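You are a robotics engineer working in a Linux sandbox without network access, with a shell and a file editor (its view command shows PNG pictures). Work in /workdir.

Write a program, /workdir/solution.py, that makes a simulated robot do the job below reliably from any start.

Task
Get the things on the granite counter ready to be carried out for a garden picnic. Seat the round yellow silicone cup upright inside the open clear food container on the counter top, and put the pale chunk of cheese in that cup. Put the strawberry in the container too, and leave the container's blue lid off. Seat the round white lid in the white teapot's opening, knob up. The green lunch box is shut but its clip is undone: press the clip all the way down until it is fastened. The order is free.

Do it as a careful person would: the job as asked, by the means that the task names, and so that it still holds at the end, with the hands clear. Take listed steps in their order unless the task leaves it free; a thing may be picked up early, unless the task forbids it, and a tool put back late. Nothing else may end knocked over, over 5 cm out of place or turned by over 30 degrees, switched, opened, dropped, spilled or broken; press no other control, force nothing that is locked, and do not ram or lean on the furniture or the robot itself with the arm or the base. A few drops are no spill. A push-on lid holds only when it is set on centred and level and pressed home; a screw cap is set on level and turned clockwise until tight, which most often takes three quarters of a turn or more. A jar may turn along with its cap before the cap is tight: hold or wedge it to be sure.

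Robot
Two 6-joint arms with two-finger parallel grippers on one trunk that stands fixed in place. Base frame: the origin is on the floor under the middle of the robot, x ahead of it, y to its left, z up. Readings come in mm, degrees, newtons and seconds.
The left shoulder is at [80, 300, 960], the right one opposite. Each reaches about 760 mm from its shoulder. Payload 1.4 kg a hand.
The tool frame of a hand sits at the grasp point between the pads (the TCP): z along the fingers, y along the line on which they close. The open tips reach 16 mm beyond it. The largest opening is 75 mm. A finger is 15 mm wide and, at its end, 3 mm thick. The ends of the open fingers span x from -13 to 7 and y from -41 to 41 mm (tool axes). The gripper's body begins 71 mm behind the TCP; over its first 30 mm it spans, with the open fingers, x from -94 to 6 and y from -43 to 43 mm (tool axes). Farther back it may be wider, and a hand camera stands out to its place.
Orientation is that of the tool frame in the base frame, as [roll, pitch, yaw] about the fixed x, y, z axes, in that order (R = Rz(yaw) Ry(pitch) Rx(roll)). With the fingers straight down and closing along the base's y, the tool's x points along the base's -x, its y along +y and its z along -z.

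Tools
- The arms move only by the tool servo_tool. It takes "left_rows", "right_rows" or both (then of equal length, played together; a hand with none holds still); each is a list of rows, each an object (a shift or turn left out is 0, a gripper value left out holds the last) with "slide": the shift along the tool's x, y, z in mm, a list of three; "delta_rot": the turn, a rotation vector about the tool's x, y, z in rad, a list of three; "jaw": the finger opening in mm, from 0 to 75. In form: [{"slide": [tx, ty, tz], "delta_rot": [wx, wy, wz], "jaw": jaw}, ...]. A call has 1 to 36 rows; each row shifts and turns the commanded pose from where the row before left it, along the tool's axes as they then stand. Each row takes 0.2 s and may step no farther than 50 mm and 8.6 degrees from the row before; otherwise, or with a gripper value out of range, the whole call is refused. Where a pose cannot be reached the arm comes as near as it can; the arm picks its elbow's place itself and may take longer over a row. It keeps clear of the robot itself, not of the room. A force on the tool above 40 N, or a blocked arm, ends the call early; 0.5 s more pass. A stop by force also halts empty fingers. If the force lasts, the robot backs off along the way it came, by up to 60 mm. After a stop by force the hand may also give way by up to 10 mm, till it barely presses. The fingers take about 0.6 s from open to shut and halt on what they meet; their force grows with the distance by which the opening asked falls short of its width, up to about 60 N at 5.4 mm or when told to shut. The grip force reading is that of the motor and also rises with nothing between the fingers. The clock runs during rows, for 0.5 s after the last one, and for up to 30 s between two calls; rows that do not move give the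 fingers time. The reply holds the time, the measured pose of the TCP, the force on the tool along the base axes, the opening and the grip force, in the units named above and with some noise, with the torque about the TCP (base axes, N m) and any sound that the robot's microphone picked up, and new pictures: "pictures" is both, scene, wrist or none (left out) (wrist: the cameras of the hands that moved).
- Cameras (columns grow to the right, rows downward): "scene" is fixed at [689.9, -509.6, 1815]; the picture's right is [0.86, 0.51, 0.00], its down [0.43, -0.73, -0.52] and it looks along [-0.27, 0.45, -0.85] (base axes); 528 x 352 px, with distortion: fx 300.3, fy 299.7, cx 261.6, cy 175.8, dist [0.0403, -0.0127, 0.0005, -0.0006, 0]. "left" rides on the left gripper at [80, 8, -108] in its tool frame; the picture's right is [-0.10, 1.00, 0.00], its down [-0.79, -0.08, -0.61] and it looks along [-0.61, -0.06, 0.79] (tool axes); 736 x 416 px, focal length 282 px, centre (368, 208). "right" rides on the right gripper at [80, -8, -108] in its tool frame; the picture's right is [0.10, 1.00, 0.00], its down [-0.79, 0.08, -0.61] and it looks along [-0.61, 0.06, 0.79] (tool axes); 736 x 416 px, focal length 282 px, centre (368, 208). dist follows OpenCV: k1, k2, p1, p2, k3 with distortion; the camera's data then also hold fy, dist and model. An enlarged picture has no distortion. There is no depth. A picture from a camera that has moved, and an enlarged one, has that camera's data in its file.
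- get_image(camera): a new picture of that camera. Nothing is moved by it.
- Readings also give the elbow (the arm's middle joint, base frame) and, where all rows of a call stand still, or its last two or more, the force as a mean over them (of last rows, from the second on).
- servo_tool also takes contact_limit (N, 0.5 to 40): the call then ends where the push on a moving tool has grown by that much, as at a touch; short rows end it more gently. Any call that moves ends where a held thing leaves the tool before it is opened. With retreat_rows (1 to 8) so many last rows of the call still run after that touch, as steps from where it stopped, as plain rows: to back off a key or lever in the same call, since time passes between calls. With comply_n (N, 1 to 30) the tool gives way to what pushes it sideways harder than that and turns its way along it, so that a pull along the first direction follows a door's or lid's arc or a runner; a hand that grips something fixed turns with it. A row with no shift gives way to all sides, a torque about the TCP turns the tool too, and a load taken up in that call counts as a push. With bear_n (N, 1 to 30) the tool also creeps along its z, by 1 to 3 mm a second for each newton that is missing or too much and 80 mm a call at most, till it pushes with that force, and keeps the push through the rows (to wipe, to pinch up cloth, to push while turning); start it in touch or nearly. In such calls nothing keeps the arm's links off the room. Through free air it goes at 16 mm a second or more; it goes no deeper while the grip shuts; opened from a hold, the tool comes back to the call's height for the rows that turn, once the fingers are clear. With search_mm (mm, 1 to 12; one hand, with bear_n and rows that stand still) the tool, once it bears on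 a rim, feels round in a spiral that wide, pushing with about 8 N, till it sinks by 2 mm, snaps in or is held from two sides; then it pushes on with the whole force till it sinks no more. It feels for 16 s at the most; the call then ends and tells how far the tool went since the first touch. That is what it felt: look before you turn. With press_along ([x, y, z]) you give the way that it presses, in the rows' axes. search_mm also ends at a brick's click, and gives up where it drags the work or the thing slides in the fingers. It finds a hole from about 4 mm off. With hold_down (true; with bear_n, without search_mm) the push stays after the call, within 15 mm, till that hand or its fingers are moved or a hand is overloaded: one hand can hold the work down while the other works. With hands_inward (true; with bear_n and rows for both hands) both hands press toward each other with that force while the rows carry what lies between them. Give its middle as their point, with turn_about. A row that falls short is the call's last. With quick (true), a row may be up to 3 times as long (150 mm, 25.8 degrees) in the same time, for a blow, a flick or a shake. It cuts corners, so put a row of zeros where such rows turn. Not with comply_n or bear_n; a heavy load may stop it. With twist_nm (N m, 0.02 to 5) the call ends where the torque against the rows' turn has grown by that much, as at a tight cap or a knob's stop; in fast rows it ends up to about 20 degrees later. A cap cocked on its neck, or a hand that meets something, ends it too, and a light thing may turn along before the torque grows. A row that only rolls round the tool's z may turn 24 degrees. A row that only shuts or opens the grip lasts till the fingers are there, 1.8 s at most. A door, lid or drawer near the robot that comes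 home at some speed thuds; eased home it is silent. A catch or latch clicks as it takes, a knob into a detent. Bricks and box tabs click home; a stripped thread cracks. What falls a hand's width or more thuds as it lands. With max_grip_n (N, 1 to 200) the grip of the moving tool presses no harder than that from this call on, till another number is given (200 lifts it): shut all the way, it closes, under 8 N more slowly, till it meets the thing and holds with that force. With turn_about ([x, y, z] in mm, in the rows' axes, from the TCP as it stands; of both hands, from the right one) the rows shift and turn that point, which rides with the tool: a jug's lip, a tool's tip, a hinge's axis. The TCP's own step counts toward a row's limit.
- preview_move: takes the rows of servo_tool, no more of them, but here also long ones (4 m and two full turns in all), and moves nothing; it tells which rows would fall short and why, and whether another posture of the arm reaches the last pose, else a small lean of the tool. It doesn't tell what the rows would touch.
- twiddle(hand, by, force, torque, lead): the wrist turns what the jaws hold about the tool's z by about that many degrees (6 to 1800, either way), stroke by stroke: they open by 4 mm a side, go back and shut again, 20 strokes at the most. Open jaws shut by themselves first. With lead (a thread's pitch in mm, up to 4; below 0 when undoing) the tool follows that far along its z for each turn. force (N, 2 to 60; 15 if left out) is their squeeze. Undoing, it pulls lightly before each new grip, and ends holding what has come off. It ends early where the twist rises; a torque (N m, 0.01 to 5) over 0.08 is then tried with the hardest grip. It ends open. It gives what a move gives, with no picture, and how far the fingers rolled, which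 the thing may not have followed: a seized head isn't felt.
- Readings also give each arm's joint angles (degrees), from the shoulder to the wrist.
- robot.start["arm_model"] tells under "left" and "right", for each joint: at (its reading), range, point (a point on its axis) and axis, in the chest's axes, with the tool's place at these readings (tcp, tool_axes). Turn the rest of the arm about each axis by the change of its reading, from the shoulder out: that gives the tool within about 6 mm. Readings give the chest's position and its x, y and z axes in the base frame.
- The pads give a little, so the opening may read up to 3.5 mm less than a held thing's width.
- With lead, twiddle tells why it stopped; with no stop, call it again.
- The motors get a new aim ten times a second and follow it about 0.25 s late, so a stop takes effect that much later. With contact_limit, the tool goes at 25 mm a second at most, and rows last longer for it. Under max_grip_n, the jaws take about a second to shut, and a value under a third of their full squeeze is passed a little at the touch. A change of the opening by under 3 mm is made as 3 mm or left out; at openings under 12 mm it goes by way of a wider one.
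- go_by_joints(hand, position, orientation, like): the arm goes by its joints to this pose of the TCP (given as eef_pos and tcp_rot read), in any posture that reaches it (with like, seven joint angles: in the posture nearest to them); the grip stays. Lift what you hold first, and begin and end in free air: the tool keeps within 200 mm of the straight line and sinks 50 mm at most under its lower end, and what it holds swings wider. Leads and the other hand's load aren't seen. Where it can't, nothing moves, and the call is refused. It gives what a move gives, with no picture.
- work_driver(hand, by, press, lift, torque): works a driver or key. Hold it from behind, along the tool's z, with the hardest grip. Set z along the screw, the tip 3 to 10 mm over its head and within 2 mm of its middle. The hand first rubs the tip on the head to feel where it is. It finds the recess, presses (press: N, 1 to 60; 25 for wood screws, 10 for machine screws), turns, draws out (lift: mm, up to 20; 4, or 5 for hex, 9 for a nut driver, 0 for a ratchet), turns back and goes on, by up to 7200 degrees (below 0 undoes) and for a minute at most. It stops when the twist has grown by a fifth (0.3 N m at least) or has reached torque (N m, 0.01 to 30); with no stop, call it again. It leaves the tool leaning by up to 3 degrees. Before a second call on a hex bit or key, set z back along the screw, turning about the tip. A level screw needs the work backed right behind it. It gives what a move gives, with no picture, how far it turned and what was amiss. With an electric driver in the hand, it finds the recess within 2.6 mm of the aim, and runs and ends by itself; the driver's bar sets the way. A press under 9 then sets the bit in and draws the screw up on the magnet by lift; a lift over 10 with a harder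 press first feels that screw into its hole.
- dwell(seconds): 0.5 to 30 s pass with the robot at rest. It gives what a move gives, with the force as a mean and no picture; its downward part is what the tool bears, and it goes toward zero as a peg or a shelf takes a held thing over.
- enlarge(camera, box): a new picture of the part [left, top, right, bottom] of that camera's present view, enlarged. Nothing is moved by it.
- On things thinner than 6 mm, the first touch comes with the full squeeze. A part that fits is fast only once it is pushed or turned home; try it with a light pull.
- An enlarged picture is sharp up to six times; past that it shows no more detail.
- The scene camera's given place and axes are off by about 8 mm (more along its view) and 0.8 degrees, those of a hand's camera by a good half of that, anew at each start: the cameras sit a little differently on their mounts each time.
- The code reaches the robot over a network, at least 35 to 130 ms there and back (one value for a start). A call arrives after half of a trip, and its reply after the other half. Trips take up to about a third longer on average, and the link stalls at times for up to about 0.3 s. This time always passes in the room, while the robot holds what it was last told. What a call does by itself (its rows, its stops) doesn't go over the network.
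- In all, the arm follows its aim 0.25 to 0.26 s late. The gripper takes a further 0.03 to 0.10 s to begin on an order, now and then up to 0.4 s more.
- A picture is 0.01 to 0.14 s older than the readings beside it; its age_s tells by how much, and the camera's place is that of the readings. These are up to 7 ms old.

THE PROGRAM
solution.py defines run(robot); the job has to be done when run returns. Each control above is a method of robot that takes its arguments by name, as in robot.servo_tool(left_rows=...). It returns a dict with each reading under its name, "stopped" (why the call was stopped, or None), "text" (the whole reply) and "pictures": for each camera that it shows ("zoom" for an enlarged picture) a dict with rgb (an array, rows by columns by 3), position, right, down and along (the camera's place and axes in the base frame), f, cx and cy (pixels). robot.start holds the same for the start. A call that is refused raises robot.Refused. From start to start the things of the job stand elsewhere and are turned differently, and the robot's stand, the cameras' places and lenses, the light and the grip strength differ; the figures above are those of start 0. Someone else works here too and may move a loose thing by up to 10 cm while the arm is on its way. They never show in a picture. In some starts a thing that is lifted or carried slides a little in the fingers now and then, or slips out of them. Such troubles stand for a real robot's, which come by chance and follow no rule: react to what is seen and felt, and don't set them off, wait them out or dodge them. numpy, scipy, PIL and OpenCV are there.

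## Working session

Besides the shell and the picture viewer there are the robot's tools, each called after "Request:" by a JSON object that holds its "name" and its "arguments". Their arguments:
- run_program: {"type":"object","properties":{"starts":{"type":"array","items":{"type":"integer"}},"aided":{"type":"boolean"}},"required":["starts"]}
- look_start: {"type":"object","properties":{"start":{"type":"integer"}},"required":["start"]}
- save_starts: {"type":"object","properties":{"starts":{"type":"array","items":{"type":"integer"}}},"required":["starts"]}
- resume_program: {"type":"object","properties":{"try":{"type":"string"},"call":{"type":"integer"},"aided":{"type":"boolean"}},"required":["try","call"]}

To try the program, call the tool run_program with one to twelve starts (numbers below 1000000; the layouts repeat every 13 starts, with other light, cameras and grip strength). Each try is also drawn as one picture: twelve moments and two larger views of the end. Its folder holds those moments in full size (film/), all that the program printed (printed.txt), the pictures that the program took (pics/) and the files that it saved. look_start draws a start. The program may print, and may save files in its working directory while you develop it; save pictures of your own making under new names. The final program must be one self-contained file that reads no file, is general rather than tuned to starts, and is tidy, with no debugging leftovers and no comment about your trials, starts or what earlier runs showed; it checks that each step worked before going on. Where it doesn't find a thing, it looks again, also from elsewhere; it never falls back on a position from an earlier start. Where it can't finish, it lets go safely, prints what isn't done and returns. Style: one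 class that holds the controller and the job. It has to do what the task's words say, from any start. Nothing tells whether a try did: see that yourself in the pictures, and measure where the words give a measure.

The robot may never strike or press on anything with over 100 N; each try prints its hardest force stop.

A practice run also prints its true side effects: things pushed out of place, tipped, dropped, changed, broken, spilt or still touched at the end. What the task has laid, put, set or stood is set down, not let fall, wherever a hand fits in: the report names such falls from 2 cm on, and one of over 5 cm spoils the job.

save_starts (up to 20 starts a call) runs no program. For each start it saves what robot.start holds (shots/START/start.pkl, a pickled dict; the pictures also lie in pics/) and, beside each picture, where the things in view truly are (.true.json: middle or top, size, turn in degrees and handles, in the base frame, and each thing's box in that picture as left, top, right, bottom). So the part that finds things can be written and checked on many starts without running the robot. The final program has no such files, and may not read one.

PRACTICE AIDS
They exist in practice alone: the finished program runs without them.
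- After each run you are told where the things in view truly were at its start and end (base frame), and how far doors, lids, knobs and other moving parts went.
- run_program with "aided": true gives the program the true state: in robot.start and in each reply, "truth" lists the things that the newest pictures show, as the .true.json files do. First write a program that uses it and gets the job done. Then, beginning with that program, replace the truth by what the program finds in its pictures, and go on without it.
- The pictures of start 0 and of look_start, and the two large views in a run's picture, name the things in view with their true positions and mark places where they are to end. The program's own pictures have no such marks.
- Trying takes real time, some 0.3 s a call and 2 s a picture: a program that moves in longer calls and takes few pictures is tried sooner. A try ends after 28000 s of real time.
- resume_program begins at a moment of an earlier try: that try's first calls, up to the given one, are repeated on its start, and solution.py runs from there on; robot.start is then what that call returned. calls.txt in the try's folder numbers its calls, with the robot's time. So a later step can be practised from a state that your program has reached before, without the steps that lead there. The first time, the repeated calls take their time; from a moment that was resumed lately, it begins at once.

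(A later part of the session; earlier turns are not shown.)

```bash
cd /workdir; ls; ls dev; wc -l dev/core.py dev/lab.py
```

```text
dev
pics
runs
shots
solution.py
start0
__pycache__
a.txt
b.txt
ba0.pkl
ba0.py
ba1.pkl
ba1.py
ba10.pkl
ba11.pkl
ba12.pkl
ba13.pkl
ba16.pkl
ba2.pkl
ba2.py
ba25.pkl
ba3.pkl
ba4.pkl
ba5.pkl
ba6.pkl
ba7.pkl
ba8.pkl
ba9.pkl
col.py
core.py
ctl.py
dq.py
fit0.py
geo.py
lab.py
mount.py
off1.py
old
showlog.py
t.png
t1.py
tile.py
tp.py
truepose.pkl
viz.py
  864 dev/core.py
   50 dev/lab.py
  914 total
```

```bash
cd /workdir; sed -n 1,450p dev/core.py
```

```text
"""Gets the picnic things on the granite counter ready, by sight and touch."""
from types import SimpleNamespace

import cv2
import numpy as np
from scipy import ndimage, optimize
from scipy.spatial.transform import Rotation

TOP = 914.0                                    # height of the counter top, mm
UP = np.array([0.0, 0.0, 1.0])
SIDE = {'left': 1, 'right': -1}
OTHER = {'left': 'right', 'right': 'left'}

# The arm. Joints, in degrees: swing, shoulder, elbow, wrist pitch, lean, roll.
SHOULDER = {'left': np.array([60.0, 300, 960]), 'right': np.array([60.0, -300, 960])}
HUB, UPPER_ARM, FOREARM, WRIST, ELBOW_SET = 20.0, 264.0, 252.3, 73.8, 13.8
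TOOL = np.array([44.1, 0, 166.7])
STIFFNESS = np.array([80, 80, 80, 10, 10, 10])  # of the joints, N m a radian
PARK = (20, 5, 70, 86, 0, 0)
SURVEY = ((-5, 12, 62, 86, 0, 0), (-30, 15, 52, 86, 0, 0), (-15, 25, 25, 75, 0, 90),
          (-10, 25, 25, 75, 0, -90), (-25, 32, 42, 80, 0, 0))
# Spread of an arm's errors: joints, base shift, base turn, tool shift, tool turn, sag.
ARM_SPREAD = np.array([1, 1, 1.5, 3, 2, 3, 10, 5, 5, .5, .7, .6, .7, .9, 2.5, .3, .4, 1.3, .7, .7, .7, .4])

# A finger in the tool frame: its thickness along z, and its back edge.
FINGER_Z = np.array([-62, -46, -40, -30, -20, -10, 0, 8, 16.0])
FINGER_THICK = np.array([23.5, 22.6, 20.1, 15.8, 11.5, 7.3, 5.5, 4, 2.5])
BACK_X = np.array([-94, -70, -40, -30, -20, -10, -4.0])
BACK_Z = np.array([-71, -55, -23, -10.9, 1.6, 10.4, 14.9])

# Maps of the counter top: cell to base frame, and size.
FINE, FINE_SIZE = np.array([[1.5, 0, 270], [0, 1.5, -650], [0, 0, 1]]), (480, 868)
COARSE, COARSE_SIZE = np.array([[4.0, 0, 270], [0, 4, -650], [0, 0, 1]]), (180, 326)
CELLS = np.dstack(np.meshgrid(*map(np.arange, COARSE_SIZE))) * COARSE[0, 0] + COARSE[:2, 2]


def turn(axis, degrees):
    """Rotation matrices about one coordinate axis."""
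    a = np.radians(np.asarray(degrees, float))
    R = np.zeros(a.shape + (3, 3))
    i, j = (axis + 1) % 3, (axis + 2) % 3
    R[..., axis, axis] = 1
    R[..., i, i] = R[..., j, j] = np.cos(a)
    R[..., j, i] = np.sin(a)
    R[..., i, j] = -np.sin(a)
    return R


def spin(degrees):
    """Rotation matrices from rotation vectors."""
    return Rotation.from_rotvec(np.array(degrees, float), degrees=True).as_matrix()


def unspin(R):
    return Rotation.from_matrix(R).as_rotvec(degrees=True)


def flip(R):
    return np.swapaxes(R, -1, -2)


def aimed(heading, tilt, roll=0):
    """The tool with its fingers tilted from straight down toward a heading."""
    return turn(2, heading) @ turn(1, 180 - np.asarray(tilt, float)) @ turn(2, roll)


def norm(v):
    return np.linalg.norm(v, axis=-1)


def links(hand, q):
    """Shoulder, elbow, wrist, hand root, and the tool's place and axes."""
    q = np.asarray(q, float)
    swing = turn(2, q[..., 0])
    shoulder = SHOULDER[hand] + swing[..., 0] * HUB
    elbow = shoulder + (swing @ turn(1, q[..., 1]))[..., 2] * UPPER_ARM
    wrist = elbow + (swing @ turn(1, q[..., 1] + q[..., 2] - ELBOW_SET))[..., 2] * FOREARM
    pitched = swing @ turn(1, q[..., 1:4].sum(-1))
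    root = wrist + pitched[..., 2] * WRIST
    R = pitched @ turn(0, q[..., 4]) @ turn(2, q[..., 5])
    return shoulder, elbow, wrist, root, root + R @ TOOL, R


def joints(hand, p, R):
    """The joint angles for a tool pose, and the mm of reach to spare."""
    root = p - R @ TOOL - SHOULDER[hand]
    swing = np.degrees(np.arctan2(root[..., 1], root[..., 0]))
    M = flip(turn(2, swing)) @ R
    lean = -np.degrees(np.arcsin(np.clip(M[..., 1, 2], -1, 1)))
    roll = np.degrees(np.arctan2(M[..., 1, 0], M[..., 1, 1]))
    pitch = (np.arctan2(M[..., 0, 2], M[..., 2, 2]) + 1) % (2 * np.pi) - 1
    out = norm(root[..., :2]) - HUB - WRIST * np.sin(pitch)
    up = root[..., 2] - WRIST * np.cos(pitch)
    span = np.hypot(out, up)
    bend = np.arccos(np.clip((span ** 2 - UPPER_ARM ** 2 - FOREARM ** 2) / (2 * UPPER_ARM * FOREARM), -1, 1))
    shoulder = np.degrees(np.arctan2(out, up) - np.arctan2(FOREARM * np.sin(bend), UPPER_ARM + FOREARM * np.cos(bend)))
    elbow = np.degrees(bend) + ELBOW_SET
    q = np.stack([swing, shoulder, elbow, np.degrees(pitch) - shoulder - elbow, lean, roll], -1)
    return q, UPPER_ARM + FOREARM - span


def bent_pose(hand, q, errors):
    """Where the tool truly is at these joint readings, given the arm's errors."""
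    shoulder, elbow, wrist, root, _, R = links(hand, q)
    swing, weight = turn(2, q[..., 0]), root + R @ [30, 0, 70]
    sag = np.zeros(q.shape)
    for i, (joint, axis, arm) in enumerate(((shoulder, 0, 400), (elbow, 0, 300), (wrist, 0, 120), (root, 1, 40))):
        sag[..., i + 1] = errors[18 + i] * ((weight - joint) * swing[..., axis]).sum(-1) / arm
    p, R = links(hand, q + errors[:6] + sag)[4:]
    base = spin(errors[9:12])
    p = (p + R @ errors[12:15] - SHOULDER[hand]) @ base.T + SHOULDER[hand] + errors[6:9]
    return p, base @ R @ spin(errors[15:18])


def shape(cue, profile, core=(0, 0), wall=0, top=(), extras=(), radius=0, heights=()):
    """A thing whose outside lies `profile` (offset, height) off a rectangle of half sides `core`.

    It holds its hull's points, a table of distances to it and balls (x, y, z, r) for what sticks out.
    `radius` and `heights` tell where its bulk is, `cue` which colour cue shows its outline.
    """
    profile = np.array(profile, float)
    a = np.linspace(0, np.pi / 2, 7 if core[0] else 13)
    hull = np.unique(np.vstack([np.c_[i * (core[0] + r * np.cos(a)), j * (core[1] + r * np.sin(a)), np.full(len(a), z)]
                                for r, z in profile for i in (1, -1) for j in (1, -1)]).round(3), axis=0)
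    inside = np.maximum(profile[::-1] - [wall, 0], [0, wall]) if wall else np.reshape(top, (-1, 2))
    section = np.vstack([[-200, -200], [profile[0, 0], -200], profile, inside])
    section = np.vstack([section, [-200, section[-1, 1]]])
    solid = cv2.fillPoly(np.zeros((640, 640), np.uint8), [((section + 100) * 2).round().astype(np.int32)], 1)
    distance = (ndimage.distance_transform_edt(1 - solid) - ndimage.distance_transform_edt(solid)) / 2
    return SimpleNamespace(cue=cue, hull=hull, core=np.array(core), distance=distance, extras=np.reshape(extras, (-1, 4)),
                           radius=radius, heights=heights, yaws=range(0, 180, 10) if core[0] else (0,))


def distance_to(thing, local):
    """The distance of points, given in a thing's own frame, from that thing."""
    d = abs(local[..., :2]) - thing.core
    offset = norm(np.maximum(d, 0)) + np.minimum(d.max(-1), 0)
    cell = ((np.stack([local[..., 2], offset]) + 100) * 2 + .5).clip(0, 639).astype(int)
    distance = thing.distance[cell[0], cell[1]]
    for ball in thing.extras:
        distance = np.minimum(distance, norm(local - ball[:3]) - ball[3])
    return distance


def placed(points, at):
    """A thing's points when it stands at (x, y, yaw) on the counter."""
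    return points @ turn(2, at[2]).T + [at[0], at[1], TOP]


def mapped(H, points):
    w = points @ H[:, :2].T + H[:, 2]
    return w[..., :2] / w[..., 2:]


def project(view, points):
    d = (points - view.p) @ view.C
    return d[..., :2] / np.maximum(d[..., 2:], 1) * view.K[0, 0] + view.K[:2, 2]


def plane_to_picture(view, height=0.0, nudge=None):
    """Homography from a level plane over the counter to the picture."""
    p, C = (view.p, view.C) if nudge is None else (view.p + nudge[:3], spin(nudge[3:]) @ view.C)
    return view.K @ C.T @ np.array([[1, 0, -p[0]], [0, 1, -p[1]], [0, 0, TOP + height - p[2]]])


def sample(image, pixels):
    u = pixels.astype(np.float32)
    return cv2.remap(image, u[..., 0], u[..., 1], cv2.INTER_LINEAR)


def blur(image, sigma):
    return cv2.GaussianBlur(image.astype(np.float32), (0, 0), sigma)


def ramp(values, low, high):
    return np.clip((values - low) / (high - low), 0, 1).astype(np.float32)


THINGS = {
    'box': shape('green', [(10, 0), (14.5, 6.3), (14.5, 69.3), (12.7, 73.3)], core=(90.3, 54.4), radius=85, heights=(25, 60),
                 extras=[(x, y, 62, 14) for x in (-14, 0, 14) for y in (76, 92)] + [(x, 72, 48, 10) for x in (40, 60, 80)]),
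    'cup': shape('yellow', [(21.4, 0), (33.8, 30.5)], wall=2, radius=26, heights=(12, 22)),
    'berry': shape('red', [(14 * np.sin(a), 11.7 - 11.7 * np.cos(a)) for a in np.linspace(.2, 2.94, 8)],
                   extras=[(0, 0, 16, 16)], radius=11, heights=(12,)),
    'cheese': shape('pale', [(1, 0), (2, 2), (2, 24), (1, 26)], core=(17, 14), radius=17, heights=(13,)),
    'teapot': shape('cool', [(45.4, 0), (52.9, 10), (60.7, 25), (67.9, 40), (71, 55), (70.2, 70), (66.3, 85), (63.3, 95),
                             (58.9, 104), (50, 111), (41.8, 117.8)], radius=55, heights=(25, 55, 85),
                    extras=[(x, 0, z, r) for x, z, r in (
                        (88, 98, 9), (98, 95, 9), (106, 89, 9), (113, 80, 9), (116, 70, 9), (114, 60, 9), (108, 50, 9),
                        (91, 35, 9), (-90, 52, 17), (-99, 62, 14), (-104, 75, 12), (-108, 87, 11), (-116, 101, 9), (-124, 115, 8))]),
    'lid': shape('cool', [(37, 0), (43.8, 8.5), (42.8, 10.5), (30, 18), (12, 24)], radius=36, heights=(13,),
                 top=[(6, 26), (6, 30), (10, 33), (10, 37), (6, 40)]),
    'container': shape('cool', [(22, 0), (29, 50), (29, 57.5)], core=(34.5, 22.3), wall=3, radius=45, heights=(12, 45)),
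}


class Unfinished(Exception):
    """A step could not be done."""


class Picnic:
    """The controller of both arms and the job."""

    def __init__(self, robot):
        self.robot = robot
        self.reply = robot.start
        self.errors = {hand: np.zeros(len(ARM_SPREAD)) for hand in SIDE}
        self.fixes = {hand: [] for hand in SIDE}
        self.mount = {}
        self.white = {}
        self.texture = np.zeros(FINE_SIZE[::-1], np.float32)
        self.cover = np.zeros(FINE_SIZE[::-1], np.float32)
        self.edge = None
        self.at = {}
        self.base = {}
        self.load = {hand: np.zeros((0, 4)) for hand in SIDE}
        self.clicks = 0

    # ---------------------------------------------------------------- moving

    def reading(self, hand):
        """The tool's pose as the motors tell it."""
        roll, pitch, yaw = self.reply[hand + '_tcp_rot']
        return np.array(self.reply[hand + '_eef_pos'], float), turn(2, yaw) @ turn(1, pitch) @ turn(0, roll)

    def posture(self, hand):
        return joints(hand, *self.reading(hand))[0]

    def gap(self, hand):
        return self.reply[hand + '_finger_gap']

    def pose(self, hand):
        """The tool's true pose."""
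        return bent_pose(hand, self.posture(hand), self.errors[hand])

    def order_for(self, hand, p, R):
        """The pose to ask for so that the tool truly gets to (p, R)."""
        ask_p, ask_R = p, R
        for _ in range(3):
            q = joints(hand, ask_p, ask_R)[0]
            plain_p, plain_R = links(hand, q)[4:]
            true_p, true_R = bent_pose(hand, q, self.errors[hand])
            ask_p, ask_R = p + plain_p - true_p, R @ flip(true_R) @ plain_R
        return ask_p, ask_R

    def play(self, hand, rows, **options):
        """Send rows; tells whether they ran to their end."""
        for i in range(0, len(rows), 36):
            self.reply = self.robot.servo_tool(**{hand + '_rows': rows[i:i + 36]}, **options)
            self.clicks += any(line.startswith('heard') and 'click' in line for line in self.reply['text'].splitlines())
            if self.reply['stopped'] or 'out of reach' in self.reply['text']:
                return False
        return True

    @staticmethod
    def rows(places, axes, jaw=None):
        """The steps from each of these poses to the next."""
        rows = [{'slide': (R0.T @ (p - p0)).tolist(), 'delta_rot': np.radians(unspin(R0.T @ R)).tolist()}
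                for p0, R0, p, R in zip(places, axes, places[1:], axes[1:])]
        if jaw is not None:
            rows[0]['jaw'] = float(jaw)
        return rows

    def follow(self, hand, places, axes, jaw=None, **options):
        """Take the tool from where it is read through these poses."""
        p, R = self.reading(hand)
        return self.play(hand, self.rows([p, *places], [R, *axes], jaw), **options)

    def line(self, hand, p, R=None, step=20, **options):
        """Move straight to a true pose."""
        p0, R0 = self.pose(hand)
        w = np.zeros(3) if R is None else unspin(R0.T @ R)
        count = int(max(norm(p - p0) / step, norm(w) / 5)) + 1
        t = np.arange(1, count + 1)[:, None] / count
        return self.follow(hand, *self.order_for(hand, p0 + (p - p0) * t, R0 @ spin(w * t)), **options)

    @staticmethod
    def between(hand, q0, q1):
        """Postures from q0 to q1 in steps that one row can make."""
        p, R = links(hand, np.linspace(q0, q1, 21))[4:]
        count = 20 * max(norm(np.diff(p, axis=0)).max() / 32, norm(unspin(flip(R[:-1]) @ R[1:])).max() / 7)
        return np.linspace(q0, q1, int(count) + 2)[1:]

    def swing(self, hand, q, **options):
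        """Move by the joints to a posture."""
        return self.follow(hand, *links(hand, self.between(hand, self.posture(hand), q))[4:], **options)

    def jaws(self, hand, opening, **options):
        return self.play(hand, [{'jaw': float(opening)}, {}], **options)

    @staticmethod
    def mirrored(hand, q):
        s = SIDE[hand]
        return np.array(q, float) * [s, 1, 1, 1, s, s]

    # -------------------------------------------------------------- planning

    def slack(self, hand, p, R):
        """The postures for true poses, and how far (mm or degrees) they are from the arm's limits."""
        q, spare = joints(hand, *self.order_for(hand, p, R))
        limits = np.stack([spare - 6, 88 - abs(q[..., 3]), 85 - abs(q[..., 4]), 116 - abs(q[..., 5]), 160 - q[..., 2], q[..., 1] + 40])
        return q, limits.min(0)

    def hand_balls(self, hand, gap):
        """Balls (x, y, z, r) in the tool frame that outline the fingers, and those that fill the rest of the hand."""
        z = np.r_[16:-40:-4, -40:-63:-7]
        thick, back = np.interp(z, FINGER_Z, FINGER_THICK), np.interp(z, BACK_Z, BACK_X)
        fingers = np.vstack([np.c_[x, side * (gap / 2 + y), z, 0 * z] for side in (1, -1)
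                             for x, y in ((6.5 + 0 * z, 0 * z), (6.5 + 0 * z, thick), (back, 0 * z), (back, thick / 2 + 1.5))])
        origin, C = self.mount[hand]
        camera = (origin + [80, 8 * SIDE[hand], -108]) / 2 - 15 * C[:, 2]
        body = [(x, y, z, 14) for x in (-6, -30, -55, -80) for y in (-31, 0, 31) for z in (-72, -92)]
        body += [(-44, 0, z, 36) for z in (-125, -150, -175)] + [(*camera, 21)]
        body += [(*(camera * t + np.array([0, 0, -115]) * (1 - t)), 8) for t in (0, .2, .4, .6)]
        return fingers, np.array(body)

    def room(self, points, skip=()):
        """The distance of points from the counter, the cabinet over it and the things."""
        ahead, over = self.edge - points[..., 0], points[..., 2] - TOP
        room = np.hypot(np.maximum(ahead, 0), np.maximum(over, 0)) + np.minimum(np.maximum(ahead, over), 0)
        room = np.minimum(room, np.maximum(ahead + 280, 430 - over))
        for name, at in self.at.items():
            if name not in skip:
                offset = points - [at[0], at[1], TOP + self.base.get(name, 0)]
                near = norm(offset) < 230
                room[near] = np.minimum(room[near], distance_to(THINGS[name], offset[near] @ turn(2, at[2])))
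        return room

    def clearance(self, hand, p, R, gap, gripped=()):
        """How far the fingers, and how far the rest of the arm, keep off everything at true poses."""
        fingers, body = self.hand_balls(hand, gap)
        _, elbow, wrist = links(hand, joints(hand, p, R)[0])[:3]
        arm = wrist[..., None, :] + (elbow - wrist)[..., None, :] * np.linspace(0, .8, 6)[:, None]
        near = self.room(fingers[:, :3] @ flip(R) + p[..., None, :], gripped).min(-1)
        far = (self.room(body[:, :3] @ flip(R) + p[..., None, :]) - body[:, 3]).min(-1)
        return near, np.minimum(far, self.room(arm).min(-1) - 42)

    def raised(self, hand, p, R, height, back=0.0):
        """A pose so much higher and back along the fingers, tilted or drawn in as far as the reach needs it."""
        p = p + height * UP - back * R[:, 2]
        outward = np.r_[(p - SHOULDER[hand])[:2], 0]
        outward /= norm(outward)
        extra, inward = (g.ravel() for g in np.meshgrid(np.arange(0, 46, 1.5), np.arange(0, 121, 15)))
        places, axes = p - inward[:, None] * outward, spin(extra[:, None] * np.cross(outward, UP)) @ R
        slack = self.slack(hand, places, axes)[1]
        best = np.argmin(extra + inward + 100 * np.maximum(5 - slack, 0))
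        return places[best], axes[best]

    def travel(self, hand, q, jaw=None):
        """Go to a posture by the first of some ways that keeps well clear of everything."""
        q0, gap = self.posture(hand), max(self.gap(hand), jaw or 0)
        ends = [bent_pose(hand, end, self.errors[hand]) for end in (q0, q)]
        ways = [[q]]
        for height in (50, 110, 170):
            first, last = (self.slack(hand, *self.raised(hand, *end, height, height / 3))[0] for end in ends)
            ways += [[first, q], [last, q], [first, last, q]]
        ways.append([first, np.r_[first[0], -5, 70, 80, 0, first[5] / 2], np.r_[last[0], -5, 70, 80, 0, last[5] / 2], last, q])
        best = None
        for way in ways:
            path = np.vstack([self.between(hand, a, b) for a, b in zip([q0] + way, way)])
            p, R = bent_pose(hand, np.vstack([q0, path]), self.errors[hand])
            room = np.minimum(*self.clearance(hand, p, R, gap))
            for ball in self.load[hand]:
                room = np.minimum(room, self.room(p + R @ ball[:3]) - ball[3])
            wanted = np.minimum(30, np.minimum(room[0] + norm(p - p[0]) / 4, room[-1] + norm(p - p[-1]) / 4) - 2)
            lack = (wanted - room).max()
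            if best is None or lack < best[0]:
                best = lack, path
            if lack <= 0:
                break
        return self.follow(hand, *links(hand, best[1])[4:], jaw=jaw)

    def vantage(self, hand, target, distance=200, steep=55, heading=None):
        """A free posture from which the hand's camera sees a spot well."""
        grid = np.meshgrid(np.arange(-75, 76, 7.5), (-5, 10, 25, 40), (25, 40, 55, 70, 90), (55, 70, 84), (-30, 0, 30),
                           (-95, -60, -30, 0, 30, 60, 95))
        q = np.stack(grid, -1).reshape(-1, 6)
        p, R = bent_pose(hand, q, self.errors[hand])
        origin, C = self.mount[hand]
        ray = target - (p + R @ origin)
        seen = np.einsum('ni,nij->nj', ray, R @ C)
        across, down = (np.degrees(np.arctan2(seen[:, i], seen[:, 2])) for i in (0, 1))
        cost = (across / 20) ** 2 + ((down + 19) / 5) ** 2 + ((norm(ray) - distance) / 60) ** 2
        cost += ((np.degrees(np.arcsin(-ray[:, 2] / norm(ray))) - steep) / 15) ** 2 + (norm(q - self.posture(hand)) / 120) ** 2
        if heading is not None:
            cost += (((np.degrees(np.arctan2(ray[:, 1], ray[:, 0])) - heading + 180) % 360 - 180) / 20) ** 2
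        cost += 1e3 * (SIDE[hand] * p[:, 1] < -150) + 1e3 * (p[:, 0] < 250) + 1e3 * (p[:, 2] < TOP + 70)
        best = np.argsort(cost)[:300]
        room = np.minimum(*self.clearance(hand, p[best], R[best], self.gap(hand)))
        return q[best[np.argmin(cost[best] + np.maximum(45 - room, 0))]]

    # ------------------------------------------------- knowing where the hands are

    def snap(self, hand):
        return self.robot.get_image(camera=hand)['pictures'][hand]

    def calibrate(self, hand, shots):
        """Find the camera's seat on the hand from the fingers' edges in (picture, opening) shots."""
        picture = shots[0][0]
        C = spin(unspin(self.reading(hand)[1].T @ np.c_[picture['right'], picture['down'], picture['along']]))
        origin, centre = np.array([80, 8 * SIDE[hand], -108.0]), np.array([picture['cx'], picture['cy']]) - .5

        def pixels(points, shift, twist=(0, 0, 0)):
            d = ((points - origin) @ C - shift) @ spin(twist)
            return d[..., :2] / d[..., 2:] * picture['f'] + centre

        z, x = np.linspace(14, -45, 30), np.linspace(-4, -40, 20)
        outlines = []
        for shot, gap in shots:
            outer = np.c_[np.full(30, 6.3), gap / 2 + np.interp(z, FINGER_Z, FINGER_THICK), z]
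            inner = np.c_[x, gap / 2 - .7 - .052 * x, np.interp(x, BACK_X, BACK_Z)]
            tip = np.array([[6.5, gap / 2 + .8, 16], [6.5, gap / 2 + 1.2, 16]])
            points, normals = [], []
            for side in (1, -1):
                for curve, outward in ((outer, side), (inner, -side), (tip, 0)):
                    points.append(curve * [1, side, 1])
                    n = np.gradient(pixels(points[-1], 0), axis=0)[:, ::-1] * [1, -1]
                    normals.append(n / norm(n)[:, None] * np.sign(n[:, :1]) * outward if outward else [[0, -1]] * 2)
            outlines.append((np.vstack(points), np.vstack(normals), blur(np.sqrt(shot['rgb'].max(2) * 1.0), .7)))
        across = np.arange(-12, 12.1, .6)
        shifts = np.stack(np.meshgrid(across, across, np.arange(-24, 25, 1.5)), -1).reshape(-1, 41, 1, 3)
        scores = np.zeros(shifts.shape[:2])
        for points, n, grey in outlines:
            u = pixels(points[::2], shifts).reshape(len(shifts), -1, 2)
            step = 2 * np.tile(n[::2], (41, 1))
            scores += np.clip(sample(grey, u + step) - sample(grey, u - step), -1, 2).reshape(len(shifts), 41, -1).mean(2)
        seat = np.r_[shifts.reshape(-1, 3)[scores.argmax()], 0, 0, 0]
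        for reach in (4, 2, 2):
            t, seen = np.arange(-reach, reach + .01, .1), []
            for points, n, grey in outlines:
                u = pixels(points, seat[:3], seat[3:])[:, None] + n[:, None] * t[:, None]
                rise = sample(grey ** 2, u + .7 * n[:, None]) - sample(grey ** 2, u - .7 * n[:, None])
                i = rise.argmax(1)
                ok = (rise.max(1) > 8) & (i > 0) & (i < len(t) - 1)
                seen.append((points[ok], u[ok, i[ok]], n[ok]))
            points, u, n = map(np.vstack, zip(*seen))
            seat = optimize.least_squares(
                lambda s: np.r_[((pixels(points, s[:3], s[3:]) - u) * n).sum(1), s[:3] / 8, s[3:] / .6],
                seat, loss='soft_l1', f_scale=.4).x
        self.mount[hand] = origin + C @ seat[:3], C @ spin(seat[3:])

    def view_of(self, hand, picture):
        """A hand camera's picture with the camera's likely pose and the hand masked out."""
        p, R = self.pose(hand)
        origin, C = self.mount[hand]
        K = np.array([[picture['f'], 0, picture['cx'] - .5], [0, picture['f'], picture['cy'] - .5], [0, 0, 1]])
        view = SimpleNamespace(hand=hand, q=self.posture(hand), rgb=picture['rgb'], K=K, p=p + R @ origin, C=R @ C,
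                               cues=None, sure=False)
        g = self.gap(hand) / 2
        finger = np.array([[7, g - 1, 17], [7, g + 3, 17], [-5, g - 1, 16], [7, g + 24, -46], [7, g + 24, -62],
```

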